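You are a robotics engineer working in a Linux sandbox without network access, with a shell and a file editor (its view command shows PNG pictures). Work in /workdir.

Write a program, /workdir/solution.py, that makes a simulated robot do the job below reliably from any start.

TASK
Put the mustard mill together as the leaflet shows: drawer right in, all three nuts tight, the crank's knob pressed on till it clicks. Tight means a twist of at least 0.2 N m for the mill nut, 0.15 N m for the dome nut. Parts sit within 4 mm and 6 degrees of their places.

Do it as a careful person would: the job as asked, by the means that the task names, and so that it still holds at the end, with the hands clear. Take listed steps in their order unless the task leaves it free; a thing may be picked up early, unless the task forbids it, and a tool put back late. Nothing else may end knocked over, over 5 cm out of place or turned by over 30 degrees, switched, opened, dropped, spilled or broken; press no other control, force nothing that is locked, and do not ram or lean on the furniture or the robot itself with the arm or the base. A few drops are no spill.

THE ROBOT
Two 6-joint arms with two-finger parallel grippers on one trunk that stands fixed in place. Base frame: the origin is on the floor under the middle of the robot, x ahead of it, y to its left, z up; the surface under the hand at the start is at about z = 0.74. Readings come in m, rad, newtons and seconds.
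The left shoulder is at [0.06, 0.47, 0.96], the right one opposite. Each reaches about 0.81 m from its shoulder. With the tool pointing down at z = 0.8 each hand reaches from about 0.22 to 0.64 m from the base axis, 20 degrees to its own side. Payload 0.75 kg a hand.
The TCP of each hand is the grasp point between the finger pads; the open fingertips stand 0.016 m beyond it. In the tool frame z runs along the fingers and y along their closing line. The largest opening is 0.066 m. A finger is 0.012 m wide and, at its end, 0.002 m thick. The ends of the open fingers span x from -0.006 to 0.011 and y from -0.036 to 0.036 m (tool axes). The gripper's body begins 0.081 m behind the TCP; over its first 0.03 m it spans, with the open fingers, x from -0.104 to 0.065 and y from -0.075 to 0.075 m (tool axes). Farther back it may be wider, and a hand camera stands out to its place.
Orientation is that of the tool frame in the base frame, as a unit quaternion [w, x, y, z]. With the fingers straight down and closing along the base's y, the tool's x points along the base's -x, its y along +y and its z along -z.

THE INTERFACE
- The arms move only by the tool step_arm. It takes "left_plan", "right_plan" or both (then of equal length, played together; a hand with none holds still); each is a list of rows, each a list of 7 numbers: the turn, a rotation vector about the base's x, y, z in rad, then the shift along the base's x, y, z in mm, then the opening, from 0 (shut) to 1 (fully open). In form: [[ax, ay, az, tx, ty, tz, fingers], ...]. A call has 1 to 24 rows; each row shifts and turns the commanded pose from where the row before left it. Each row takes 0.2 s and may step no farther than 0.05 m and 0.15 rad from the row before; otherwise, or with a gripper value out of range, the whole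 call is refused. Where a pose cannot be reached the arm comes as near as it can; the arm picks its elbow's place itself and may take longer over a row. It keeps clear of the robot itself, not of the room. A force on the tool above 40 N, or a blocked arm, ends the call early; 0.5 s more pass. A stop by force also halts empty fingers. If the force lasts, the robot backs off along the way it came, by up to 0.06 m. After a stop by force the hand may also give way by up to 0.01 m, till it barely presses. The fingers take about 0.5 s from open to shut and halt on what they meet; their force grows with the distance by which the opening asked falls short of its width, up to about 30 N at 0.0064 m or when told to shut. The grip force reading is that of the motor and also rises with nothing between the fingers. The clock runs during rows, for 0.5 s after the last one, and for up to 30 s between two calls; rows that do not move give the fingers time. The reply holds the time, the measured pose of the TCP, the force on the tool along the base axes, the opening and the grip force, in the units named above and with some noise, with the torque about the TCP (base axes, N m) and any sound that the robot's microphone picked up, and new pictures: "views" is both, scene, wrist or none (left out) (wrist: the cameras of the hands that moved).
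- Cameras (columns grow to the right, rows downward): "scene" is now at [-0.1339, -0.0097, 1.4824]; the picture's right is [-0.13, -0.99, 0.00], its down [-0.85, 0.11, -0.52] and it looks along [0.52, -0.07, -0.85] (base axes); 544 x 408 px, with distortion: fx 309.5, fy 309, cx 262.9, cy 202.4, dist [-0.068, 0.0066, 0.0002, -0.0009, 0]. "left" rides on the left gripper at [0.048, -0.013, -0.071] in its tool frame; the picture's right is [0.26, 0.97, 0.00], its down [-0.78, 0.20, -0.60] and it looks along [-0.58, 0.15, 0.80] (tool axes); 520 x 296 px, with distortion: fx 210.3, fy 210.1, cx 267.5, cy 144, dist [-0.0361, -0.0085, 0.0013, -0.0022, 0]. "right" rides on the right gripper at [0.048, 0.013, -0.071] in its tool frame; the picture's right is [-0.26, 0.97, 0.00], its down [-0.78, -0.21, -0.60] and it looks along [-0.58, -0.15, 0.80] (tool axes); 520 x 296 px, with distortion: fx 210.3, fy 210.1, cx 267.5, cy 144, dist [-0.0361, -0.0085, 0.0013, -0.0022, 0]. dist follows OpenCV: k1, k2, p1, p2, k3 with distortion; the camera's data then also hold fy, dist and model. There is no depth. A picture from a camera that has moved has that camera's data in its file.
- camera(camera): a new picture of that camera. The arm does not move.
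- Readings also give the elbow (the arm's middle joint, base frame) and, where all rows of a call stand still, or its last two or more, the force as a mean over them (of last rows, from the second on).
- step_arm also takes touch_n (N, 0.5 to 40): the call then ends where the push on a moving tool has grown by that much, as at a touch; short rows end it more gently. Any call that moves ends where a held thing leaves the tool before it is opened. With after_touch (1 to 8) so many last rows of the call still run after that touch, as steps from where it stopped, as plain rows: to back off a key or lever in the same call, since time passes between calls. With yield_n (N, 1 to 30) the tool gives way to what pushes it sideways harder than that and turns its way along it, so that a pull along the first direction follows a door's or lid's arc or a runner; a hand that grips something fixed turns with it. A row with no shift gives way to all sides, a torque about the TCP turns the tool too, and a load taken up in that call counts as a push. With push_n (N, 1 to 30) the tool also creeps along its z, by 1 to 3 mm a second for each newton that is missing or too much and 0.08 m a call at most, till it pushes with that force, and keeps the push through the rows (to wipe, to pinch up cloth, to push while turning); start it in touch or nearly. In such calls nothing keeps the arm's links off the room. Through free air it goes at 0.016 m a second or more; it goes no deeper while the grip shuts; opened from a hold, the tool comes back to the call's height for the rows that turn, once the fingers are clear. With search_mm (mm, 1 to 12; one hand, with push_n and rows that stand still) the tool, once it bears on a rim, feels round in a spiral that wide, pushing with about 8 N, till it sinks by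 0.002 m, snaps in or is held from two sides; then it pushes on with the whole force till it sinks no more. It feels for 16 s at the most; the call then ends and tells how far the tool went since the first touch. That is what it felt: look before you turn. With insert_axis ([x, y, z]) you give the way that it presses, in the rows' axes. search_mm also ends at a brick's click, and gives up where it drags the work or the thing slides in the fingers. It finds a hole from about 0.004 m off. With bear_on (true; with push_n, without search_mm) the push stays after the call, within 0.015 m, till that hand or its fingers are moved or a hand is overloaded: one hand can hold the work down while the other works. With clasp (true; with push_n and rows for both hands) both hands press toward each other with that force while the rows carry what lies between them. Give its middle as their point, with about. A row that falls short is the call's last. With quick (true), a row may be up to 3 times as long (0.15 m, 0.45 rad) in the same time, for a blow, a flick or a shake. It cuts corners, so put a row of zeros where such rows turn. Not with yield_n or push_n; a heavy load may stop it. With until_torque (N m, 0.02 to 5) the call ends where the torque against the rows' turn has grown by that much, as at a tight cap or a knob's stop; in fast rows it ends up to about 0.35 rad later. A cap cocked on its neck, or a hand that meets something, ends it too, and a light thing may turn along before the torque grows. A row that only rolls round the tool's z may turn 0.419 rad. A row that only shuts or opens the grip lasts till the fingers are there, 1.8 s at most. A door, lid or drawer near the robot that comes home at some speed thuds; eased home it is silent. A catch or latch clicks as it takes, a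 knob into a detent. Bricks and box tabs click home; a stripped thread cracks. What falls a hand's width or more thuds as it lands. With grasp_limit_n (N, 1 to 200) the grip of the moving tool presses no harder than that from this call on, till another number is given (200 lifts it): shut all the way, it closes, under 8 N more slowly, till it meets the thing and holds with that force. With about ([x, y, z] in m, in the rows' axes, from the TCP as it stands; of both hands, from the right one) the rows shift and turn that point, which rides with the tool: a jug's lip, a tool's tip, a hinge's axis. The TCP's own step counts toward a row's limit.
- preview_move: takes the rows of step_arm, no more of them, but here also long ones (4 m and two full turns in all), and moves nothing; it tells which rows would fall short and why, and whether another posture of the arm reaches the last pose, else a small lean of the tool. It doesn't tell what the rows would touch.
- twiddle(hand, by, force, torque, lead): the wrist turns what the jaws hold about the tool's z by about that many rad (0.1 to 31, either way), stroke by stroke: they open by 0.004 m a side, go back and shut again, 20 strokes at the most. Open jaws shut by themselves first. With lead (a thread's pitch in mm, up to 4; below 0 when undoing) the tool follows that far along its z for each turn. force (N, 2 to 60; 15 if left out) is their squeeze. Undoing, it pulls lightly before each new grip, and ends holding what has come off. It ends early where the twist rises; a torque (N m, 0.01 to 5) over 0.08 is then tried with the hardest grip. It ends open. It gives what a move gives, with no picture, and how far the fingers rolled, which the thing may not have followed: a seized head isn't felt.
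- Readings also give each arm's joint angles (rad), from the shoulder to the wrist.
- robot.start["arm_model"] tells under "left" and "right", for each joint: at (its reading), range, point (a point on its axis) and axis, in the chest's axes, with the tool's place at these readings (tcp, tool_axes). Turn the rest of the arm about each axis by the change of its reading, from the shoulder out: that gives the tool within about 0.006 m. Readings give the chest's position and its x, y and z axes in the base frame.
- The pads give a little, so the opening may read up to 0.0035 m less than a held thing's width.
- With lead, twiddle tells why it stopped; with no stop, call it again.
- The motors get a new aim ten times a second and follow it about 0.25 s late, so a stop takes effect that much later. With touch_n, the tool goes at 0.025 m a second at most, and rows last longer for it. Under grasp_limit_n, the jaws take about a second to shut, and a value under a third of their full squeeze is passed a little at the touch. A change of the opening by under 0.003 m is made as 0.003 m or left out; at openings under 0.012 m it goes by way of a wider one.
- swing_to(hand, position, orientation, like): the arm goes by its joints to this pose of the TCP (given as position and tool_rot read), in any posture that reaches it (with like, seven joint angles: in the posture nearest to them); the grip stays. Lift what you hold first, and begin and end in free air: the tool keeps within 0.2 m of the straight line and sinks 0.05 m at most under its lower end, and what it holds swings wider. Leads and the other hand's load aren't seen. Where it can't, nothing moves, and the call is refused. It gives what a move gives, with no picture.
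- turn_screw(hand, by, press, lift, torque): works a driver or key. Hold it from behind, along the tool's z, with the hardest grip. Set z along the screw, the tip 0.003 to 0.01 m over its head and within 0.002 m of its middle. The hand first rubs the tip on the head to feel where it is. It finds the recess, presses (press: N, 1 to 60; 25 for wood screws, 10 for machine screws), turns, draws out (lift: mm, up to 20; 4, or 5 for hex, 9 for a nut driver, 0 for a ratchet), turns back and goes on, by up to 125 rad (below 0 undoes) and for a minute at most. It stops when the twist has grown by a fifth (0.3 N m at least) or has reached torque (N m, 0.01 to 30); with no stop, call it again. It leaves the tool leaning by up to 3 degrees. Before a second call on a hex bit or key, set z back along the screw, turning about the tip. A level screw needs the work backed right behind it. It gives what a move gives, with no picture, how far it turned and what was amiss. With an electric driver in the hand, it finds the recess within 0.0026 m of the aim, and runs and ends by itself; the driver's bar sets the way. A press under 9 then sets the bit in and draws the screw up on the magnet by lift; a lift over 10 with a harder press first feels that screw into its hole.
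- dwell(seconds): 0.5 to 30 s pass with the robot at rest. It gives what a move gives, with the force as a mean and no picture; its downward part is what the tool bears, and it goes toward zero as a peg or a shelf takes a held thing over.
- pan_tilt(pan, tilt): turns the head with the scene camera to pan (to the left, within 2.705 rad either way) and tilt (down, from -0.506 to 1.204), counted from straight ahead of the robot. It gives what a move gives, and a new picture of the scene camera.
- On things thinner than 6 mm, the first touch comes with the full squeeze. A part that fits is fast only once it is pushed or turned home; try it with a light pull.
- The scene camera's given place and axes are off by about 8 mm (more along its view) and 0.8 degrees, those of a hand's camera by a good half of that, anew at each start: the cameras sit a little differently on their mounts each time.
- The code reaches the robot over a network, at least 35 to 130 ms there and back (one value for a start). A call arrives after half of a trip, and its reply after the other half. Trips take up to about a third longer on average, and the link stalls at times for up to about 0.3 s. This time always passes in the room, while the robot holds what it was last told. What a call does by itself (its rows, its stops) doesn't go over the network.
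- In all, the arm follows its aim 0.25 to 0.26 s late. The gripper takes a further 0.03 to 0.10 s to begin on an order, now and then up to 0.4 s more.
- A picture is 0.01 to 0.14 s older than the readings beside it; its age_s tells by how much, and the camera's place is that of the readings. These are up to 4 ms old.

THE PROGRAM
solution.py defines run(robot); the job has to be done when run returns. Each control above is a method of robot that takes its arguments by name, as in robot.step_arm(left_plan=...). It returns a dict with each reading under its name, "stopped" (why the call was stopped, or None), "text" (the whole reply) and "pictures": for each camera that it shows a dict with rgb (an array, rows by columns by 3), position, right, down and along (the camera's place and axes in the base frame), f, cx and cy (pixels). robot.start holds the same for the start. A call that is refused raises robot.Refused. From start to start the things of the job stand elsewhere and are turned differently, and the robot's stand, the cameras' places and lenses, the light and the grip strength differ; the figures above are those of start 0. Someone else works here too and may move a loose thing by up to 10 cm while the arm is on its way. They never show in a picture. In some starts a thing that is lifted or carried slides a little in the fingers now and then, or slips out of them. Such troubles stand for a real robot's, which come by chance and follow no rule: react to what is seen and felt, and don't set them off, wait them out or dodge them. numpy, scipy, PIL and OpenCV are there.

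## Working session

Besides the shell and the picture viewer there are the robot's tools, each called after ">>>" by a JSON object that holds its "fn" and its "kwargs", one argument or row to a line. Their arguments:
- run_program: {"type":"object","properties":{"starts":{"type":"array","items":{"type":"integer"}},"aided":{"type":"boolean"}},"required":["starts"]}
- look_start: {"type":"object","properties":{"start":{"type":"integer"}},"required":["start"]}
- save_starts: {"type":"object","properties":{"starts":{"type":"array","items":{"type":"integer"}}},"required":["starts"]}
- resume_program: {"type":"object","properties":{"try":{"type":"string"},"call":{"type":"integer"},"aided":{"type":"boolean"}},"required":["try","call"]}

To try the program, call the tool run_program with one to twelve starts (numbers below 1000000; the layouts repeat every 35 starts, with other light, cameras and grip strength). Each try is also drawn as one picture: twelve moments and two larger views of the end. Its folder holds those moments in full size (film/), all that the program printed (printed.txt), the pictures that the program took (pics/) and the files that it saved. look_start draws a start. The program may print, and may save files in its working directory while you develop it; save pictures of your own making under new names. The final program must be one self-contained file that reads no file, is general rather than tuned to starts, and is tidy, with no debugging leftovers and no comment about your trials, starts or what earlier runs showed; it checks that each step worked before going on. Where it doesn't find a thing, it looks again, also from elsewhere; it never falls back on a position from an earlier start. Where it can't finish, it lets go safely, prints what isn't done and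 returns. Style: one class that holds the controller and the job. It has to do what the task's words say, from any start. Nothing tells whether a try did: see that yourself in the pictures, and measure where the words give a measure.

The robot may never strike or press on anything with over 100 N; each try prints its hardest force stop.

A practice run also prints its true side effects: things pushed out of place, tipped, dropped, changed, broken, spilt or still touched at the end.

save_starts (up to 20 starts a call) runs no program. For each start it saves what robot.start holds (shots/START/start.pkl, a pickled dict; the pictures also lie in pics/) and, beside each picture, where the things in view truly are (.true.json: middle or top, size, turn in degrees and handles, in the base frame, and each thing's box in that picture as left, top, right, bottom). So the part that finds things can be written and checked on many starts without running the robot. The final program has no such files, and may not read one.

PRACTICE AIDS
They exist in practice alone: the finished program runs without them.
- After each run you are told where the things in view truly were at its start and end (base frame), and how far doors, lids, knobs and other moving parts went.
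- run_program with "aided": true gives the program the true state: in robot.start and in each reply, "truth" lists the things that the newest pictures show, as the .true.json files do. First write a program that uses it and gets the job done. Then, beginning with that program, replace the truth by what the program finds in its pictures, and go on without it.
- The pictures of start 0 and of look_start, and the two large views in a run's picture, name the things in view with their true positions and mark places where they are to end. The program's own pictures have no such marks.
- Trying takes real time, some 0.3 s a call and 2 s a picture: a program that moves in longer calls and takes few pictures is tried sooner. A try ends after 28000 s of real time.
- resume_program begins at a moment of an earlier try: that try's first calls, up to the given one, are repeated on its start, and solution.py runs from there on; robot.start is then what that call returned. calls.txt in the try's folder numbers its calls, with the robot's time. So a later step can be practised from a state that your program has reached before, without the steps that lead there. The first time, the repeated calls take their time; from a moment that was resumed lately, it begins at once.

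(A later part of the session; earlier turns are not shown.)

```bash
cd /workdir && cat src/d_parts.py src/d_arm.py
```

```text
# ---------------------------------------------------------------- the mill and its parts

# The mill's frame lies on the board under the mill's axis, with x away from the drawer's side and z up.
# A part's frame lies in the middle of its foot; the drawer's on its panel's back, with x into the mill.
BOARD, SEARCHED, TABLE_TOP = (-225, 85, -380, 380), (-260, 261, -420, 421), -8.0
SOLE, FRONT, RECESS, TOP, STUD_Y, STUD_TOP = 10.7, -50.3, 59.3, 66.7, 54.3, 146.5
CONE_Z, BRIDGE_Z, NUT_Z, CRANK_Z, DOME_Z = 51.2, 125.1, 135.0, 153.2, 163.2
SHAFT_TOP, CRANK_ARM, PIN_TOP, KNOB_TOP, LEAD_IN, PITCH = 174.2, 78.5, 26.3, 34.0, 4.0, 1.25


def mill_body():
    label = moved(outline(rectangle(52.5, 64.1, -35.3, 35.3), 0), pose((FRONT - 0.3, 0, 0), turn(Y, -90)))
    parts = [box(-117.6, 61.8, -77.3, 77.3, 2.6, SOLE, IRON, spacing=4), box(-117.6, 61.8, -77.3, 77.3, 0, 3, IRON, 0), label,
             box(FRONT, 52.5, -69.8, 69.8, 50.1, TOP, WALNUT, spacing=3, bores=[(0, 0, 28.8)]),
             box(-35, 35, -35, 35, 50.1, RECESS, WALNUT, 0), circle(28.8, TOP), circle(28.8, RECESS, weight=0.5)]
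    for side in (1, -1):
        wall = np.array([(-50, 67.5), (-50, 31.9), (-45, 29.7), (50.1, 29.7), (50.1, 67.5)]) * (1, side)
        stud = [(4, TOP, 0.5), (4, STUD_TOP - 1.1, 0), (2.9, STUD_TOP, 0.7), (0, STUD_TOP, 0)]
        parts += [prism(wall, SOLE, 50.1, WALNUT, 0.5, spacing=3), lathe(stud, STEEL, at=(0, side * STUD_Y))]
    return join(*parts)


def board():
    """The work board on the table, with the rests and pegs that the parts come on."""
    rests = [box(x0, x1, y - 4, y + 4, 0, 7, WHITE, 0.01, spacing=4)
             for x0, x1, y in ((-70, -30, 260), (-70, -30, 320), (-160, -122, 262), (-160, -122, 311))]
    pegs = [lathe([(r, 0, 0), (r, h, 0), (0, h, 0)], WHITE, at, 0.01)
            for r, h, at in ((21, 8, (-60, -150)), (4, 16, (30, -235)), (4, 16, (30, -295)))]
    return join(*rests, *pegs)


def drawer():
    w, length, h = 27.5, 85, 32
    walls = [box(*span, BEECH, 0) for span in ((0, length, -w, 3.5 - w, 0, h), (0, length, w - 3.5, w, 0, h), (0, 4.4, -w, w, 0, h),
                                               (length - 3.5, length, -w, w, 0, h), (0, length, -w, w, 0, 4))]
    rims = [outline(rectangle(0, length, -w, w), z) for z in (0, h)] + [outline(rectangle(4.4, length - 3.5, 3.5 - w, w - 3.5), h)]
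    knob = lathe([(4.5, 0, 0.5), (4.5, 9, 0), (8.1, 10, 1), (8.1, 20.5, 0), (6.1, 22.5, 1), (0, 22.5, 0)], BRASS)
    return join(*walls, *rims, *(line((length, y, 0), (length, y, h)) for y in (-w, w)),
                box(-8.3, 0, -35, 35, 0, 35.6, BEECH), moved(knob, pose((-8.3, 0, 19), turn(Y, -90))))


def cone():
    burr = [(0, 0, 0), (3, 0, 0), (3, 6, 0), (17.5, 6, 1), (18, 6.7, 0), (9.7, 31, 1), (0, 31, 0)]
    shaft = [(7, 31, 1), (7, 102, 1), (5.5, 102, 0), (5.5, 110, 0), (4.1, 112, 0.5), (2.6, 112, 0), (2.6, 122, 0), (1.6, 123, 1), (0, 123, 0)]
    return join(lathe(burr, GREY), lathe(shaft, STEEL))


def bridge():
    holes = [(0, 0, 8.4), (0, STUD_Y, 5), (0, -STUD_Y, 5)]
    return join(box(-12.8, 12.8, -68.2, 68.2, 0, 9.9, IRON, bores=holes), *(circle(r, z, (x, y)) for x, y, r in holes for z in (0, 9.9)))


def crank():
    end = (CRANK_ARM, 0)
    hole = outline([6.1 * level(a)[:2] for a in range(30, 360, 60)], 10, spacing=1.5)
    return join(lathe([(5.3, 0, 0), (13.1, 0, 1), (13.1, 10, 1), (5.3, 10, 0), (5.3, 0, 0)], RED), hole,
                lathe([(0, 0, 0), (10.8, 0, 1), (10.8, 10, 1), (0, 10, 0)], RED, end),
                lathe([(3.9, 10, 0.5), (3.9, PIN_TOP - 1, 0), (2.9, PIN_TOP, 1), (0, PIN_TOP, 0)], STEEL, end),
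                box(11, CRANK_ARM - 7, -6.7, 6.7, 0, 10, RED, 0),
                *(line((13, y, z), (CRANK_ARM - 9, y, z)) for y in (-6.7, 6.7) for z in (0, 10)))


# tool: the tool's pose in the part's frame; width: the part's between the pads; cost: how poor a hold it is;
# firm: whether the part can be pushed home in it
Hold = namedtuple('Hold', 'tool width cost firm')
# twins: the motions that take the part into itself; rests: how it may lie on a flat top, turned any way
Kind = namedtuple('Kind', 'kg shape skin middle holds twins rests')
SPINS = [pose(rotation=turn(Z, a)) for a in range(0, 360, 15)]
SAME = [np.eye(4)]


def holds(point, width, leans, azimuths=(0,), rolls=(0,), tilt=np.eye(3), cost=0.0, firm=True):
    return [Hold(pose(point, tilt @ aimed(azimuth, lean, roll)) @ pose(-PAD), width, cost + roll / 600 + abs(lean - 25) / 200, firm)
            for lean in leans for azimuth in azimuths for roll in rolls]


def kind(kg, shape, part_holds, twins, tilts=(0,)):
    points = skin(shape)
    middle = (points.min(0) + points.max(0)) / 2
    rests = [pose(rotation=turn(Y, tilt)) @ pose(-middle) for tilt in tilts]
    return Kind(kg, shape, points, middle, part_holds, twins, [pose(-apply(rest, points)[:, 2].min() * Z) @ rest for rest in rests])


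UPRIGHT_LEANS, LYING_LEANS = (0, 15, 25, 35, 45), (50, 60, 70, 80, 90)
KINDS = {
    'drawer': kind(0.06, drawer(), holds((-24.5, 0, 19), 16.2, (0, 20, 30, 40)) + holds((25, 0, 24), 55, (0,), (0, 180), cost=3), SAME),
    'ring': kind(0.18, lathe([(19.5, 0, 1), (26.4, 0, 1), (27.2, 1, 0), (27.2, 23.2, 1), (25.8, 25.5, 0.5), (23, 25.5, 1), (19.5, 4, 1),
                        (19.5, 0, 0)], GREY), holds((0, 0, 20), 54.4, (0, 25, 35, 40, 45, 50)), SPINS),
    'cone': kind(0.2, cone(), holds((0, 0, 70), 14, UPRIGHT_LEANS) + holds((0, 0, 88), 14, UPRIGHT_LEANS, cost=0.5)
                 + holds((0, 0, 62), 14, LYING_LEANS, rolls=(0, 180), cost=3), SPINS, (0, 96.6)),
    'hopper': kind(0.12, lathe([(27.8, 0, 0), (30.5, 0, 1), (30.5, 23.5, 0), (41.5, 49, 0), (40.9, 50.3, 0), (39.3, 50.3, 0.5),
                          (23, 19, 0.3), (23, 18, 0), (27.8, 18, 0), (27.8, 0, 0)], BRASS),
                   holds((-36.4, 0, 41), 3, (0, 15, 30), (90, -90), tilt=turn(Y, -25.5)), SPINS),
    'pillar': kind(0.04, lathe([(4.4, 0, 1), (8.8, 0, 1), (8.8, 57.6, 1), (4.4, 57.6, 1), (4.4, 0, 0)], BLACK),
                   holds((0, 0, 50), 18, UPRIGHT_LEANS) + holds((-3.5, 0, 48), 18, LYING_LEANS, rolls=(0, 180), cost=1),
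                   SPINS + [s @ pose(Z * 57.6, turn(X, 180)) for s in SPINS], (0, 90, 45)),
    'bridge': kind(0.2, bridge(), holds((0, 0, 11), 26, (0, 20, 30, 40, 45, 50), (90,)) + holds((0, -14, 11), 26, (40, 50), (90,), cost=3),
                   [np.eye(4), pose(rotation=turn(Z, 180))]),
    'mill nut': kind(0.04, lathe([(4, 0, 0.5), (9, 0, 0.5), (9, 3.8, 0), (12.6, 3.8, 0), (13.2, 4.5, 0), (13.2, 13.3, 0), (12.6, 14, 1),
                            (4, 14, 1), (4, 0, 0)], BRASS), holds((0, 0, 12.5), 26, UPRIGHT_LEANS), SPINS),
    'crank': kind(0.1, crank(), holds((0, 0, 11.3), 26.2, (0, 25, 38), (-18, 0, 18, 165, 180, 195))
                  + holds((0, 0, 11.3), 26.2, (45, 52), (-18, 162, 198), cost=1) + holds((0, 0, 11.3), 26.2, (45,), (153, 207), cost=1)
                  + holds((CRANK_ARM, 0, 22), 7.8, (0, 30), (90, -90), cost=10, firm=False)
                  + [hold for x in (26, 40, 54) for hold in holds((x, 0, 11.3), 13.4, (0, 25, 45), (0, 180), firm=False)], SAME),
    'dome nut': kind(0.06, lathe([(4, 0, 0), (13, 0, 1), (13, 12.8, 0), (11.6, 16, 0), (9.1, 17.9, 0), (0, 19, 0)], STEEL),
                     holds((0, 0, 12.5), 26, UPRIGHT_LEANS), SPINS),
    'knob': kind(0.02, lathe([(0, 16, 0), (4, 16, 0), (5, 0, 1), (11.4, 0, 1), (12.6, 1.9, 0), (12.6, 29.3, 0), (11.4, 31.8, 0),
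                        (8.5, 33.7, 0), (0, 34, 0)], WALNUT),
                 holds((0, 0, 21), 25.4, UPRIGHT_LEANS) + holds((0, 0, 19), 25.4, LYING_LEANS, rolls=(0, 180)), SPINS, (0, 90)),
}

# A part goes to one of its seats against the way. From the distance clear on it is free of the mill; at the gates it can catch,
# and is then turned by up to the twist either way. The seats are on the thing named last.
Step = namedtuple('Step', 'seats way clear gates twist on', defaults=(Z, 0, (), 0, 'mill'))


def over_studs(z):
    return [pose((0, side * STUD_Y, z)) for side in (1, -1)]


STEPS = {
    'drawer': Step([pose((FRONT, 0, SOLE + 1.5))], unit((-85, 0, 3.5)), 85, (85,)),
    'ring': Step([pose(RECESS * Z)], Z, TOP - RECESS, (TOP - RECESS,)),
    'cone': Step([pose(CONE_Z * Z)], Z, 34, (6,)),
    'hopper': Step([pose(TOP * Z)], Z, SHAFT_TOP - TOP, (17.5,)),
    'pillar': Step(over_studs(TOP + 0.4), Z, STUD_TOP - TOP, (STUD_TOP - TOP,)),
    'bridge': Step([pose(BRIDGE_Z * Z)], Z, SHAFT_TOP - BRIDGE_Z, (CRANK_Z - BRIDGE_Z, STUD_TOP - BRIDGE_Z), 1),
    'mill nut': Step(over_studs(STUD_TOP - LEAD_IN), Z, LEAD_IN, (LEAD_IN,)),
    'crank': Step([pose(CRANK_Z * Z, turn(Z, a)) for a in range(110, 151, 10)], Z, SHAFT_TOP - CRANK_Z, (19, 7.5), 32),
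    'dome nut': Step([pose((SHAFT_TOP - LEAD_IN) * Z)], Z, LEAD_IN, (LEAD_IN,)),
    'knob': Step([pose((CRANK_ARM, 0, 10))], Z, PIN_TOP - 10, (PIN_TOP - 10,), on='crank'),
}
# The parts, the most striking first, and for each nut the height and the twist in N m at which it is tight.
PARTS = ('drawer', 'hopper', 'crank', 'bridge', 'ring', 'knob', 'mill nut 1', 'mill nut 2', 'cone', 'pillar 1', 'pillar 2', 'dome nut')
THREADS = {'mill nut': (NUT_Z, 0.2), 'dome nut': (DOME_Z + 1, 0.22)}
CRANK_SHOWN, CRANK_HELD = 270, 116  # its azimuth in the leaflet, and while the left hand keeps it from turning with its nut
TRUNK = join(box(-400, 184, -700, 700, 0, 836, IRON, 0), line((184, -700, 836), (184, 700, 836), spacing=10),  # in the base frame
             *(box(x - 64, x + 64, y - 64, y + 64, 836, 1060, IRON, spacing=16) for x, y, _ in SHOULDERS.values()))
CONE_STAND = pose((-60, -150, 2))
MILL, FIXTURES, UNDER_SOLE = mill_body(), board(), box(-112, 56, -72, 72, -50, SOLE - 5, IRON, 0)
BOARD_TOP = np.array([(*corner, 0.0) for corner in rectangle(*BOARD)])
SHEET = np.array([(-87, -210, TABLE_TOP), (-87, 210, TABLE_TOP), (47, 210, 257), (47, -210, 257)])  # the leaflet's, on its stand
LEAFLET = join(block([*SHEET - 5 * X, *SHEET[:2] + 190 * X], STEEL), *(line(SHEET[i - 1], SHEET[i], spacing=8) for i in range(4)))
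GROUND = join(box(*BOARD, -20, 0, WHITE, 0), box(-280, 400, -700, 700, -400, TABLE_TOP, TABLE, 0))
MILL_SKIN, FIXTURES_SKIN = skin(MILL), skin(FIXTURES)


# ---------------------------------------------------------------- the arms, each in the frame of its shoulder

HANDS, OTHER = ('left', 'right'), {'left': 'right', 'right': 'left'}
SHOULDERS = {'left': np.array([60.0, 470.0, 960.0]), 'right': np.array([60.0, -470.0, 960.0])}
SENSE = {'left': np.array([-1.0, 1, 1, -1, 1, -1]), 'right': np.ones(6)}
UPPER_ARM, FOREARM, HAND, WRIST_REACH = np.array([59.6, 0.0, 300.0]), 300.0, 199.7, 603.0
LINKS = (np.zeros(3), np.zeros(3), UPPER_ARM, Z * FOREARM, np.zeros(3), np.zeros(3))
JOINT_AXES = np.array([Z, Y, Y, Z, Y, Z])
LIMITS = np.array([(-3.054, 3.054), (-1.815, 1.221), (0.035, 3.106), (-3.054, 3.054), (-1.832, 2.199), (-3.054, 3.054)])
DOWN = np.diag([-1.0, 1.0, -1.0])
PARKED = np.array([0.0, -0.55, 1.95, 0.0, 1.5, 0.0])
FOREARM_SOLID = cuboid((-38, 38), (-38, 38), (-300, 25))
MASSES = ((1, (42, 0, 210), 0.8), (2, (0, 0, 150), 0.8), (4, (0, 0, 100), 0.3), (5, (-15, 0, 100), 0.6))  # joint, place, kg
LEAST_TURN = np.array([0.6, 0.8, 1.2, 2.5, 2.0, 4.0]) / 1000  # rad; a joint is not turned back for less
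STIFFNESS = np.array([350.0, 400.0, 300.0, 125.0, 150.0, 11.0])  # N m per rad


def joint_frames(joints):
    """The frames of the six joints and of the tool. Joint angles are in rad, in the right arm's sense."""
    frames = [np.eye(4)]
    for link, axis, angle in zip(LINKS, JOINT_AXES, joints):
        frames.append(frames[-1] @ pose(link, turn_of(axis * angle)))
    return frames[1:] + [frames[-1] @ pose(Z * HAND)]


def tool_at(joints):
    return joint_frames(joints)[-1]


def joint_motions(frames):
    """The motion that each joint gives per rad, as columns."""
    frames = np.array(frames[:6])
    axes = (frames[:, :3, :3] @ JOINT_AXES[:, :, None])[:, :, 0]
    return np.hstack([axes, np.cross(frames[:, :3, 3], axes)]).T


def joint_torques(frames, point, force):
    """What a force in N at a point asks of each joint, in N m."""
    return np.concatenate([np.cross(point, force), force]) @ joint_motions(frames) / 1000


def joint_play(frames, load_kg):
    """How far each joint sags from its aim under the weights, and how far friction holds it back, in rad."""
    weight = sum(joint_torques(frames, apply(frames[j], place), -9.81 * kg * Z) * (np.arange(6) <= j)
                 for j, place, kg in (*MASSES, (5, HAND * Z, load_kg)))
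    sag = np.array([0, 2, -2, 0, -1, 0]) + weight * (0, 2.5, 3.3, 9, 7, 0)
    return sag / 1000, (np.array([3.9, 2.5, 1.8, 0.8, 0.8, 3.5]) + np.abs(weight) * (0, 1.25, 1.1, 1, 1, 0)) / 1000


def joints_for(tool, near=PARKED):
    """Joint angles for a tool pose, or None beyond reach; of the wrist's two ways the nearer one."""
    wrist = tool[:3, 3] - HAND * tool[:3, 2]
    upper, crook = np.linalg.norm(UPPER_ARM), np.arctan2(UPPER_ARM[0], UPPER_ARM[2])
    cosine = (wrist @ wrist - upper ** 2 - FOREARM ** 2) / (2 * upper * FOREARM)
    if abs(cosine) > 0.9995:
        return None
    bend, waist = np.arccos(cosine), np.arctan2(wrist[1], wrist[0])
    lift = (np.arctan2(np.hypot(wrist[0], wrist[1]), wrist[2]) - crook
            - np.arctan2(FOREARM * np.sin(bend), upper + FOREARM * np.cos(bend)))
    w = (turn_of(Z * waist) @ turn_of(Y * (lift + bend + crook))).T @ tool[:3, :3]
    options = [np.array([waist, lift, bend + crook, np.arctan2(s * w[1, 2], s * w[0, 2]),
                         s * np.arccos(np.clip(w[2, 2], -1, 1)), np.arctan2(s * w[2, 1], -s * w[2, 0])]) for s in (1, -1)]
    return min(options, key=lambda q: np.abs(q - near)[3:5].sum())


def within_reach(tool, tip):
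    """The tool's pose, leaned about a point of it by as much as it takes to bring the wrist in reach."""
    tip = apply(tool, tip)
    back = apply(tool, -HAND * Z) - tip
    cosine = (tip @ tip + back @ back - WRIST_REACH ** 2) / (2 * np.sqrt((tip @ tip) * (back @ back)))
    lean = max(angle_between(back, -tip) - np.degrees(np.arccos(np.clip(cosine, -1, 1))), 0)
    return turned_about(tip, turn(unit(np.cross(tip, back)), lean)) @ tool


def drawn_back(joints, by):
    """The posture with the tool this far back along its fingers; the same if the arm can't do that."""
    back = joints_for(tool_at(joints) @ pose(-by * Z), joints)
    return back if by and strain(back) < np.inf and np.abs(back - joints).max() < 1 else joints


def strain(joints):
    """How awkward a posture is: infinite too near a limit, the straight elbow or the straight wrist."""
    if joints is None:
        return np.inf
    room = min((joints - LIMITS[:, 0]).min(), (LIMITS[:, 1] - joints).min())
    margins = np.array([room - 0.1, joints[2] - 0.42, abs(joints[4]) - 0.2, 1.7 - abs(joints[3]), 1.75 - abs(joints[0])])
    if margins.min() < -0.07:
        return np.inf
    return np.exp(-margins / 0.2) @ (1, 5, 1, 1, 1) - 200 * min(margins.min(), 0) + 0.1 * joints[3] ** 2 + 0.03 * joints[5] ** 2


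def aimed(azimuth, lean, roll=0.0):
    """Tool axes with the fingers leaning from straight down toward the azimuth; unrolled, the camera trails."""
    return turn(Z, azimuth) @ turn(Y, -lean) @ DOWN @ turn(Z, roll)


def joint_path(stops, pace, eased=False):
    """Postures along the straight ways between the stops, so that the tool goes about pace from one to the next."""
    stops = np.array(stops)
    lengths = []
    for a, b in zip(stops, stops[1:]):
        tools = [tool_at(q) for q in np.linspace(a, b, 6)]
        lengths.append(1e-6 + 5 * max(max(np.multiply(apart(s, t), (1, 5))) for s, t in zip(tools, tools[1:])))
    marks = np.concatenate([[0], np.cumsum(lengths)])
    steps = np.ones(int(marks[-1] / pace) + 1 + 3 * eased)
    if eased:
        steps[[0, -2, -1]] = 0.5, 0.5, 0.15
    along = np.concatenate([[0], np.cumsum(steps)]) * marks[-1] / steps.sum()
    return np.array([np.interp(along, marks, column) for column in stops.T]).T
```

```bash
cd /workdir && cat src/f_motion.py
```

```text
    # ------------------------------------------------------------ moving

    def joints_to(self, hand, tool, near=PARKED, may_lean=False):
        """The joint readings at which the tool truly has this pose, or if it may lean, the nearest one in reach."""
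        tool = inverse(self.where(hand + ' shoulder')) @ tool @ inverse(self.poses[hand])
        joints = joints_for(within_reach(tool, self.tip(hand)) if may_lean else tool, near)
        return None if joints is None else joints - self.arms[hand].offsets

    def take_command(self, hand):
        """Makes the arm's aim known, by sending it to where it is."""
        self.arms[hand].aim = tool_at(self.arms[hand].joints)
        with contextlib.suppress(self.robot.Refused):
            self.call('swing_to', hand=hand, position=self.readings[hand + '_position'],
                      orientation=self.readings[hand + '_tool_rot'], like=self.readings[hand + '_joint angles'])

    def send(self, hand, aims):
        arm, rows = self.arms[hand], []
        for aim in aims:
            count = int(max(np.divide(apart(aim, arm.aim), (48, 8)))) + 1
            change = np.concatenate([vector_of(aim[:3, :3] @ arm.aim[:3, :3].T), aim[:3, 3] - arm.aim[:3, 3]])
            rows += [[*change / count, arm.opening / WIDEST]] * count
            arm.aim = aim
        for part in np.array_split(np.array(rows), -(-len(rows) // 24)):
            reply = self.call('step_arm', **{hand + '_plan': part.tolist()})
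            if reply['stopped'] or 'out of reach' in reply['text']:
                arm.aim = tool_at(arm.joints)
                if not arm.load and 'left the tool' in reply['text']:
                    return  # the fingers slid round a tight nut
                raise RuntimeError(f"the {hand} arm {reply['stopped'] or 'fell short'}")

    def drive(self, hand, path, free=True, force=(0, 0, 0)):
        """Leads the joints along a path, aiming each beyond it by what it sags and sticks, and by what the force takes.

        Slight turns of the aim are left out, as the wrist follows them roughly. Where the arm ends in free air tells its true aim.
        """
        arm, aims = self.arms[hand], [self.arms[hand].aim]
        last, load_kg = arm.joints.copy(), kind_of(arm.load).kg if arm.load else 0
        for joints in path:
            frames = joint_frames(joints)
            wanted = joints + joint_torques(frames, frames[-1][:3, 3], force) / STIFFNESS
            moving = np.abs(wanted - last) > LEAST_TURN
            arm.sides[moving], last[moving] = np.sign(wanted - last)[moving], wanted[moving]
            sag, band = joint_play(frames, load_kg)
            aims.append(tool_at(wanted - sag + arm.sides * band))
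            if apart(*aims[-2:])[1] < 0.4:
                aims[-1][:3, :3] = aims[-2][:3, :3]
        self.send(hand, aims[1:])
        if free:
            arm.aim = between(arm.aim, tool_at(arm.joints - sag + arm.sides * band), 0.7)
        elif np.linalg.norm(self.where(hand)[:2, 3]) < 120:
            self.loosen('board', 0.001 * SHOVED)
        if arm.load:
            carry = adjoint(inverse(self.poses[arm.load]))
            self.loosen(arm.load, 0.05 * carry @ GRIPPED @ carry.T)

    def follow(self, hand, tools, **options):
        path = [self.arms[hand].joints]
        for tool in tools:
            path.append(self.joints_to(hand, tool, path[-1], may_lean=True))
            if path[-1] is None:
                raise RuntimeError(f'the {hand} arm is out of reach')
        self.drive(hand, path[1:], **options)

    def tip(self, hand):
        """The point of the tool's frame that has to be exact: the foot of what it holds, or else the pads' middle."""
        load = self.arms[hand].load
        return self.poses[load][:3, 3] if load else PAD

    def slide(self, hand, tool, pace=8.0, leeway=0.7, **options):
        """Moves the tip straight to where this tool pose has it, by about pace a row; turns within the leeway are left out."""
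        start = self.where(hand)
        if apart(start, tool)[1] < leeway:
            tool = pose(apply(tool, self.tip(hand)) - apply(start, self.tip(hand))) @ start
        count = int(1.3 * max(apart(start, tool)) / pace) + 1
        self.follow(hand, [between(start, tool, np.sin(np.pi / 2 * (i + 1) / count)) for i in range(count)], **options)

    def steer(self, hand, tool, within):
        """Slides to a pose in free air till the tip is there, asking less with each try."""
        for allowed in within + np.array([0, 0.2, 0.5, 0.9, 1.5, 3]):
            self.slide(hand, tool)
            if np.linalg.norm(apply(tool, self.tip(hand)) - apply(self.where(hand), self.tip(hand))) < allowed:
                return
        raise RuntimeError(f'something holds the {hand} hand back')

    def set_opening(self, hand, opening):
        """Sets the fingers, and waits till they are there or have shut on something."""
        arm = self.arms[hand]
        arm.opening = float(np.clip(opening, 0, WIDEST))
        for _ in range(3):
            self.send(hand, [arm.aim])
            wider = self.width(hand) - arm.opening
            if abs(wider) < 2.5 or wider > 0 and self.readings[hand + '_gripper_force'] > 15:
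                return

    def grip(self, hand, width):
        """Shuts the fingers; tells whether they hold something of this width."""
        for _ in range(3):
            self.set_opening(hand, 0)
            if self.width(hand) < width + 2.5:
                break
        return -4.5 < self.width(hand) - width < 2.5

    def obstacles(self, but=(), hand=None, tools=()):
        """The solids and the surface points of all that stands about, and of a hand where it is and at further tool poses."""
        names = [name for name in sorted(self.parts) if name not in but and self.parents[name] != OTHER.get(hand, '')]
        board, trunk = self.where('board'), moved(TRUNK, self.where('base'))
        solids = [bare(MILL), moved(bare(join(FIXTURES, self.leaflet)), board), bare(trunk)]
        solids += [moved(bare(kind_of(name).shape), self.where(name)) for name in names]
        points = [MILL_SKIN, apply(board, FIXTURES_SKIN), apply(board, self.leaflet.points), trunk.points]
        points += [apply(self.where(name), kind_of(name).skin) for name in names]
        for tool in [self.where(hand), *tools] if hand else []:
            solids.append(moved(bare(gripper(round(self.width(hand)))), tool))
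            points.append(apply(tool, hand_skin(round(self.width(hand)))))
        return join(*solids), np.concatenate(points)

    def clearance(self, hand, joints, body, obstacles):
        """How far the hand's body and its forearm stay from the ground, and from all else."""
        frames = self.where(hand + ' shoulder') @ np.array(joint_frames(joints + self.arms[hand].offsets))
        tool, (solids, points) = frames[-1] @ self.poses[hand], obstacles
        corners, near = apply(tool, body.points), apply(inverse(tool), points)
        near = near[(np.abs(near - (-20, 0, -55)) < (130, 100, 200)).all(1)]
        return gap(GROUND, apply(inverse(self.where('board')), corners)), min(gap(body, near), gap(solids, corners), gap(FOREARM_SOLID, apply(inverse(frames[3]), points[::3])))

    def route(self, hand, goal):
        """Postures to pass on a clear way to the goal's joints: straight if it can be, else drawn back or arched, else roundabout."""
        arm, obstacles = self.arms[hand], self.obstacles(hand=OTHER[hand])
        body = gripper(round(max(arm.opening, self.width(hand))))
        if arm.load:
            points = apply(self.poses[arm.load], kind_of(arm.load).skin)
            spread = unit(np.array(list(itertools.product((-1, 0, 1), repeat=3))))
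            body = join(body, solid(points[np.unique((points @ spread.T).argmax(0))]))
        ends = [min(self.clearance(hand, q, body, obstacles)) for q in (arm.joints, goal)]
        chance, arch = np.random.default_rng(0), np.array([0, -1, 0, 0, 0.5, 0])
        for attempt in range(200):
            back, shares = ((0, (0, 1)), (0, (0.3, 0.7)), (60, (0, 1)))[attempt % 3]
            first, last = (drawn_back(q, back) for q in (arm.joints, goal))
            stops = [first + s * (last - first) + 0.06 * min(attempt // 3, 8) * arch for s in shares]
            if attempt > 26:
                stops = [q + chance.normal(0, (0.2, 0.15, 0.3, 0.2, 0.2, 0.3)) for q in stops]
            way = [arm.joints, first, *stops, last, goal]
            path = joint_path(way, 12.0)
            slope = 2 * np.arange(len(path)) - 1.5
            wanted = np.minimum(np.minimum(ends[0] + slope, ends[1] + slope[::-1]), 20)
            if all((LIMITS[:, 0] < q).all() and (q < LIMITS[:, 1]).all() and q[2] > 0.33 for q in stops) and all(
                    min(self.clearance(hand, path[i], body, obstacles)) > wanted[i] for i in chance.permutation(len(path))):
                return way
        raise RuntimeError(f'the {hand} arm has no clear way')

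    def travel(self, hand, tool=None):
        """Takes the hand on a clear way to a tool pose, or to its parking place."""
        goal = PARKED if tool is None else self.joints_to(hand, tool, may_lean=True)
        if tool is None and np.abs(self.arms[hand].joints - PARKED).max() < 0.1:
            return
        if goal is None:
            raise RuntimeError(f'the {hand} arm is out of reach')
        self.drive(hand, joint_path(self.route(hand, goal), 28.0, eased=True)[1:])
```

```bash
cd /workdir && cat src/h_screw.py src/j_job.py
```

```text
    # ------------------------------------------------------------ screwing and pressing

    def easy_run(self, hand, tools, opening, obstacles):
        """Through how many of the tool poses the hand can go at ease, free to draw back; less a little for the strain."""
        joints, count = self.joints_to(hand, tools[0]), 0
        for tool in tools:
            joints = self.joints_to(hand, tool, PARKED if joints is None else joints)
            if strain(joints) > 3 or strain(self.joints_to(hand, backed(tool, STANDOFF), joints)) > 8 or (
                    min(self.clearance(hand, joints, gripper(opening), obstacles)) < 2):
                break
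            count += 1 - strain(joints) / 3 / len(tools)
        return count

    def longest_arc(self, hand, tool_of, opening, obstacles):
        """The longest clockwise run of azimuths, up to 150 degrees, through which the hand can go at ease."""
        best, start = np.zeros(0), 180
        while start > -180:
            azimuths = start - 5 * np.arange(31)
            count = int(np.ceil(self.easy_run(hand, [tool_of(azimuth) for azimuth in azimuths], opening, obstacles)))
            best, start = max(best, azimuths[:count], key=len), start - 5 * (count + 1)
        return best

    def twist_after(self, hand, name, tools):
        """Goes through the tool poses; gives the torque then read against a clockwise turn of the nut, in N m."""
        self.follow(hand, tools, free=False)
        lever = (self.where(hand)[:3, 3] - self.where(name)[:3, 3]) / 1000
        return (self.readings[hand + '_ft_torque'] + np.cross(lever, self.readings[hand + '_force']))[2]

    def tighten(self, name, hands):
        """Runs a nut down its thread stroke by stroke, till three grips in a row have met the twist at which it is tight.

        A first stroke with open fingers tells how much of the twist read is the arm's own friction. As that varies along the arc,
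        each of the three grips has to meet the twist farther along it.
        """
        (seat_z, tight), opening, marks = THREADS[sort_of(name)], 36, [name] + ['crank'] * ('crank' in self.fitted)

        def tool(azimuth, lean, lower=0.0):
            x, y, z = self.where(name)[:3, 3]
            return pose((x, y, max(z + 10.5, seat_z + 12.5) - lower), aimed(azimuth, lean)) @ pose(-PAD)

        first = self.where(name)[2, 3]
        arcs = [(self.longest_arc(hand, lambda azimuth: tool(azimuth, lean, max(first - seat_z - 3, -1)), opening,
                                  self.obstacles([name], OTHER[hand] if len(hands) == 1 else None)), hand, lean)
                for hand in hands for lean in (0, 15, 25, 30, 35, 40, 45, 50)]
        arc, hand, lean = max(arcs, key=lambda option: len(option[0]))
        if len(arc) < 7:
            raise RuntimeError(f'no hand can turn the {name}')
        if len(hands) > 1:
            self.travel(OTHER[hand])
        self.arms[hand].opening, self.unsure = opening, name
        self.travel(hand, backed(tool(arc[0], lean), 30))
        if name not in self.look(hand, *marks):
            raise RuntimeError(f'the {name} is not on its thread')
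        self.steer(hand, tool(arc[0], lean), 1.5)
        friction = np.median([self.twist_after(hand, name, [tool(azimuth, lean) for azimuth in leg]) for leg in np.array_split(arc[1:], 5)])
        turned, reached, firm = 0, arc[-1], 0
        self.note('friction', hand, lean, arc[0], arc[-1], friction)
        while firm < 3:
            if turned > 3600 or turned > 1080 and self.where(name)[2, 3] > max(first - PITCH, seat_z + 3):
                raise RuntimeError(f'the {name} does not get tight')
            way_back = np.linspace(reached, arc[0], int((arc[0] - reached) / 7) + 2)
            self.follow(hand, [tool(azimuth, lean) for azimuth in way_back[1:]])
            for _ in range(3):
                self.look(hand, *marks)
                self.steer(hand, tool(arc[0], lean), 1.0)
                if self.grip(hand, 26):
                    break
                self.set_opening(hand, opening)
            else:
                raise RuntimeError(f'the grip missed the {name}')
            top, twists = self.where(name)[2, 3], []
            legs = np.array_split(arc[1:], len(arc) // 2 if firm or top < seat_z + 1 else 1)
            for count, leg in enumerate(legs):
                twist = self.twist_after(hand, name, [tool(azimuth, lean, 1.5 if turned < 400 else 0.5) for azimuth in leg])
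                met, reached = twist - friction > tight and count >= min(2 * firm, len(legs) // 2) or self.readings['stopped'], leg[-1]
                twists.append(twist - friction)
                if met:
                    break
            self.note('STROKE', turned, f'gap {top - seat_z:.2f}', (np.array(twists) * 100).round().astype(int), self.readings['stopped'] or '', truth=marks)
            if self.readings['stopped']:
                reached = min(arc, key=lambda azimuth: apart(tool(azimuth, lean), self.where(hand))[1])
            turned, firm = turned + arc[0] - reached, firm + 1 if met and top < seat_z + 2.5 else 0
            self.set_opening(hand, opening)
            self.poses[name][2, 3] = max(top - PITCH * (arc[0] - reached) / 360, seat_z)
            self.loosen(name, doubt_of(np.eye(4), 0, (0.03, 0.03, 0.25)))
            self.look(hand, *marks)
        self.draw_back(hand, opening)
        self.unsure = None

    def crank_heading(self):
        return heading(self.where('crank')[:3, 0]) % 360

    def lead_crank(self, goal, hands):
        """Turns the crank toward an azimuth, as far as one of the hands can, with the open fingers astride its end; gives that hand."""
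        def tool(azimuth, lean, skew):
            end = CRANK_ARM * level(azimuth) + (CRANK_Z + (4 if 'dome nut' in self.done else -1)) * Z
            return backed(pose(end, aimed(azimuth + 180 + skew, lean)) @ pose(-PAD), -5)

        def way():
            return np.linspace(self.crank_heading(), goal, int(abs(goal - self.crank_heading()) / 4) + 2)

        obstacles = self.obstacles(but=['crank', 'knob'])
        runs = {(hand, lean, skew): self.easy_run(hand, [backed(tool(way()[0], lean, skew), STANDOFF)] + [
            tool(azimuth, lean, skew) for azimuth in way()], 40, obstacles) - abs(skew) / 200 - abs(lean - 58) / 100
            for hand in hands for lean in (45, 58, 70) for skew in (-30, -15, 0, 15, 30)}
        hand, *slant = best = max(runs, key=runs.get)
        self.note('LEAD', best, runs[best], len(way()))
        if runs[best] < 1:
            raise RuntimeError('no hand can turn the crank')
        end = way()[min(round(runs[best] - 0.6), len(way())) - 1]
        self.travel(OTHER[hand])
        self.arms[hand].opening = 40
        self.travel(hand, backed(tool(self.crank_heading(), *slant), STANDOFF))
        for back in (25, 0):
            self.check_crank(hand)
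            self.steer(hand, backed(tool(self.crank_heading(), *slant), back), 1.0)
        self.set_opening(hand, 28 if 'knob' in self.fitted else 25)
        goal = end + np.sign(end - self.crank_heading())
        self.follow(hand, [tool(azimuth, *slant) for azimuth in way()], free=False)
        reached = min(way(), key=lambda azimuth: apart(tool(azimuth, *slant), self.where(hand))[0])
        self.poses['crank'] = pose(rotation=turn(Z, reached - self.crank_heading())) @ self.poses['crank']
        self.look(hand, 'crank')
        return hand

    def crank_looks_red(self):
        """Whether the last picture is red where the crank is thought to be, as the leaflet's drawings can feign its edges."""
        picture, along = self.view.picture, apply(inverse(self.view.camera) @ self.lie_of('crank'), lattice(range(-8, 87, 2), [0], [5]))
        return np.percentile(sample(picture.tone, project(picture.lens, along)) @ HUE_AXES[2], 25) < -0.1

    def check_crank(self, hand):
        """Looks whether the crank stands on the mill as thought; if not, takes the swing that fits best for the next try."""
        if 'crank' in self.look(hand, 'crank'):
            return
        swung, matches = [pose(rotation=turn(Z, swing)) @ self.poses['crank'] for swing in range(0, 360, 10)], []
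        for self.poses['crank'] in swung:
            found = self.measure(hand, self.view.picture, 'crank')[0]
            matches.append(found.match * min(found.count / 60, 1))
        self.poses['crank'] = swung[np.argmax(matches) * (max(matches) > 0.5)]
        raise RuntimeError('the crank is not where it was')

    def point_crank(self):
        """Turns the crank to where the leaflet shows it."""
        for _ in range(6):
            if abs(self.crank_heading() - CRANK_SHOWN) < 3:
                return
            hand = self.lead_crank(CRANK_SHOWN, HANDS)
            self.draw_back(hand, 40)
            self.check_crank(hand)
        raise RuntimeError('the crank does not stay as the leaflet shows it')

    def press_knob(self):
        """Presses on the knob with the shut fingertips, harder and harder till it clicks."""
        def tool(azimuth, lean, above):
            top = self.where('knob')[:3, 3] + (KNOB_TOP + above) * Z
            return pose(top, aimed(azimuth, lean)) @ pose((-PAD[0] - 5 * (lean > 0), 0, -15))

        obstacles = self.obstacles(but=['knob'])
        cost, hand, *slant = min(
            (self.burden(hand, [(tool(azimuth, lean, above), 0) for above in (-8, 25)], obstacles) + lean / 10, hand, azimuth, lean)
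            for hand, lean, azimuth in itertools.product(HANDS, (0, 15, 25, 35, 45), range(0, 360, 15)))
        self.note('PRESS', cost, hand, slant)
        if cost == np.inf:
            raise RuntimeError('no hand can press the knob')
        self.travel(OTHER[hand])
        self.arms[hand].opening, self.unsure = WIDEST, 'knob'
        self.travel(hand, tool(*slant, 25))
        if 'knob' not in self.look(hand, 'crank', 'knob'):
            raise RuntimeError('the knob is not on its pin')
        self.set_opening(hand, 0)
        self.steer(hand, tool(*slant, 5), 0.7)
        self.slide(hand, tool(*slant, -1), 3, free=False)
        for force in range(4, 53, 4):
            self.follow(hand, [tool(*slant, -1)] * 2, free=False, force=-force * Z)
            self.note('force', force, np.array(self.readings[hand + '_force']))
            if self.clicked() or self.readings[hand + '_force'][2] > 33:
                break
        self.slide(hand, tool(*slant, 25), free=False)
        self.set_opening(hand, WIDEST)
        self.loosen('knob', doubt_of(np.eye(4), 1, (0.5, 0.5, 2)))
        if 'knob' not in self.look(hand, 'crank', 'knob') or not self.clicked():
            raise RuntimeError('the knob does not click')
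        self.unsure = None

    def clicked(self):
        return any(word in sound for sound in self.sounds for word in ('snap', 'click'))

    # ------------------------------------------------------------ the job

    def seated(self, name):
        """Whether a part is on its seat; a nut, anywhere on its thread; the crank droops till its nut is on."""
        along, across = self.shortfall(name)
        deepest = -12 if sort_of(name) in THREADS else -4
        highest, tilt = (6.5, 22) if name == 'crank' else (3.5, 16 if sort_of(name) in TURNING else 6)
        return deepest < along < highest and across < 4 and angle_between(self.where(name)[:3, 2], Z) < tilt

    def secure(self, name):
        """Takes a seated part to be one with the mill, and screws or presses it home if it needs that."""
        if name not in self.fitted:
            step, m = self.step_for(name), self.where(name)
            seat = min(step.seats, key=lambda seat: np.linalg.norm(self.offset(name, seat)))[:3, 3]
            place = (*seat[:2], m[2, 3]) if sort_of(name) in TURNING else m[:3, 3] * (1, 1, 0) + seat * Z
            m = pose(place, m[:3, :3] if name == 'crank' else turn_between(m[:3, 2], Z) @ m[:3, :3])
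            self.believe(name, step.on, inverse(self.where(step.on)) @ m, doubt_of(np.eye(4), 0.3, (0.5, 0.5, 0.5)))
            self.fitted.append(name)
        if sort_of(name) == 'mill nut':
            self.tighten(name, HANDS)
        elif name == 'dome nut':
            self.lead_crank(CRANK_HELD, ['left'])
            self.tighten(name, ['right'])
            self.believe('crank', 'mill', pose(CRANK_Z * Z, turn(Z, self.crank_heading())), doubt_of(np.eye(4), 0.5, 0.3))
            self.draw_back('left', 40)
        elif name == 'knob' and not self.clicked():
            self.press_knob()
        self.done.append(name)

    def put_on(self, sort):
        """Carries parts till all of this sort are home."""
        for _ in range(10):
            names = [name for name in PARTS if sort_of(name) == sort and name not in self.done]
            if not names:
                return
            self.find_parts()
            seated = [name for name in names if name in self.fitted or self.seated(name)]
            if seated:
                self.secure(seated[0])
                continue
            carry = cheapest(self.plan(name) for name in names)
            if not carry:
                self.unsure = names[0]
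                raise RuntimeError(f'no hand can bring the {sort} to its place')
            self.sounds.clear()
            self.move(carry)
        raise RuntimeError(f'the {sort} does not stay in its place')

    def recover(self):
        """Gets both hands out of what they were at. A part still held goes back; the one in question is to be found anew."""
        for hand in sorted(HANDS, key=lambda hand: bool(self.arms[hand].load)):
            arm = self.arms[hand]
            if arm.load and self.width(hand) > max(arm.grip - 4, arm.grip / 2):
                self.lift(hand)
                self.take_command(hand)
                self.place(hand, arm.way_back.seats[0], arm.way_back)
                self.let_go(hand, 'board')
            elif arm.load:
                name, arm.load = arm.load, None
                m = self.lie_of(name)
                self.believe(name, 'board', raised(m, -apply(m, kind_of(name).skin)[:, 2].min()), np.eye(6))
                self.draw_back(hand, arm.grip + OPEN_TO_LEAVE)
            elif min(self.clearance(hand, arm.joints, gripper(round(self.width(hand))), self.obstacles())) < 20:
                self.draw_back(hand, max(self.width(hand) + OPEN_TO_LEAVE, arm.opening))
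            self.take_command(hand)
            self.travel(hand)
            self.take_command(hand)
        self.parts.discard(self.unsure)
        self.fitted, self.unsure = [name for name in self.fitted if name in self.parts], None

    def persist(self, action, *arguments):
        """Tries a step of the job again after each trouble."""
        for attempt in range(7):
            try:
                if attempt:
                    self.recover()
                return action(*arguments)
            except Exception as trouble:
                print(f'Trouble: {trouble}.')
                self.note('TROUBLE', trouble)
        raise RuntimeError('the trouble lasts')

    def assemble(self):
        try:
            self.persist(self.find_mill)
            for sort in STEPS:
                if sort == 'knob':
                    self.persist(self.point_crank)
                self.persist(self.put_on, sort)
            self.persist(self.point_crank)
            print('The mustard mill is put together.')
        except RuntimeError as trouble:
            undone = [name for name in PARTS if name not in self.done] or ['turning the crank as the leaflet shows it']
            print(f"Stopped, as {trouble}. Not done: {', '.join(undone)}.")
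        with contextlib.suppress(RuntimeError):
            self.persist(self.recover)

    def note(self, *a, **k):
        pass

    def note_finds(self, *a, **k):
        pass


def run(robot):
    MillAssembler(robot).assemble()
```

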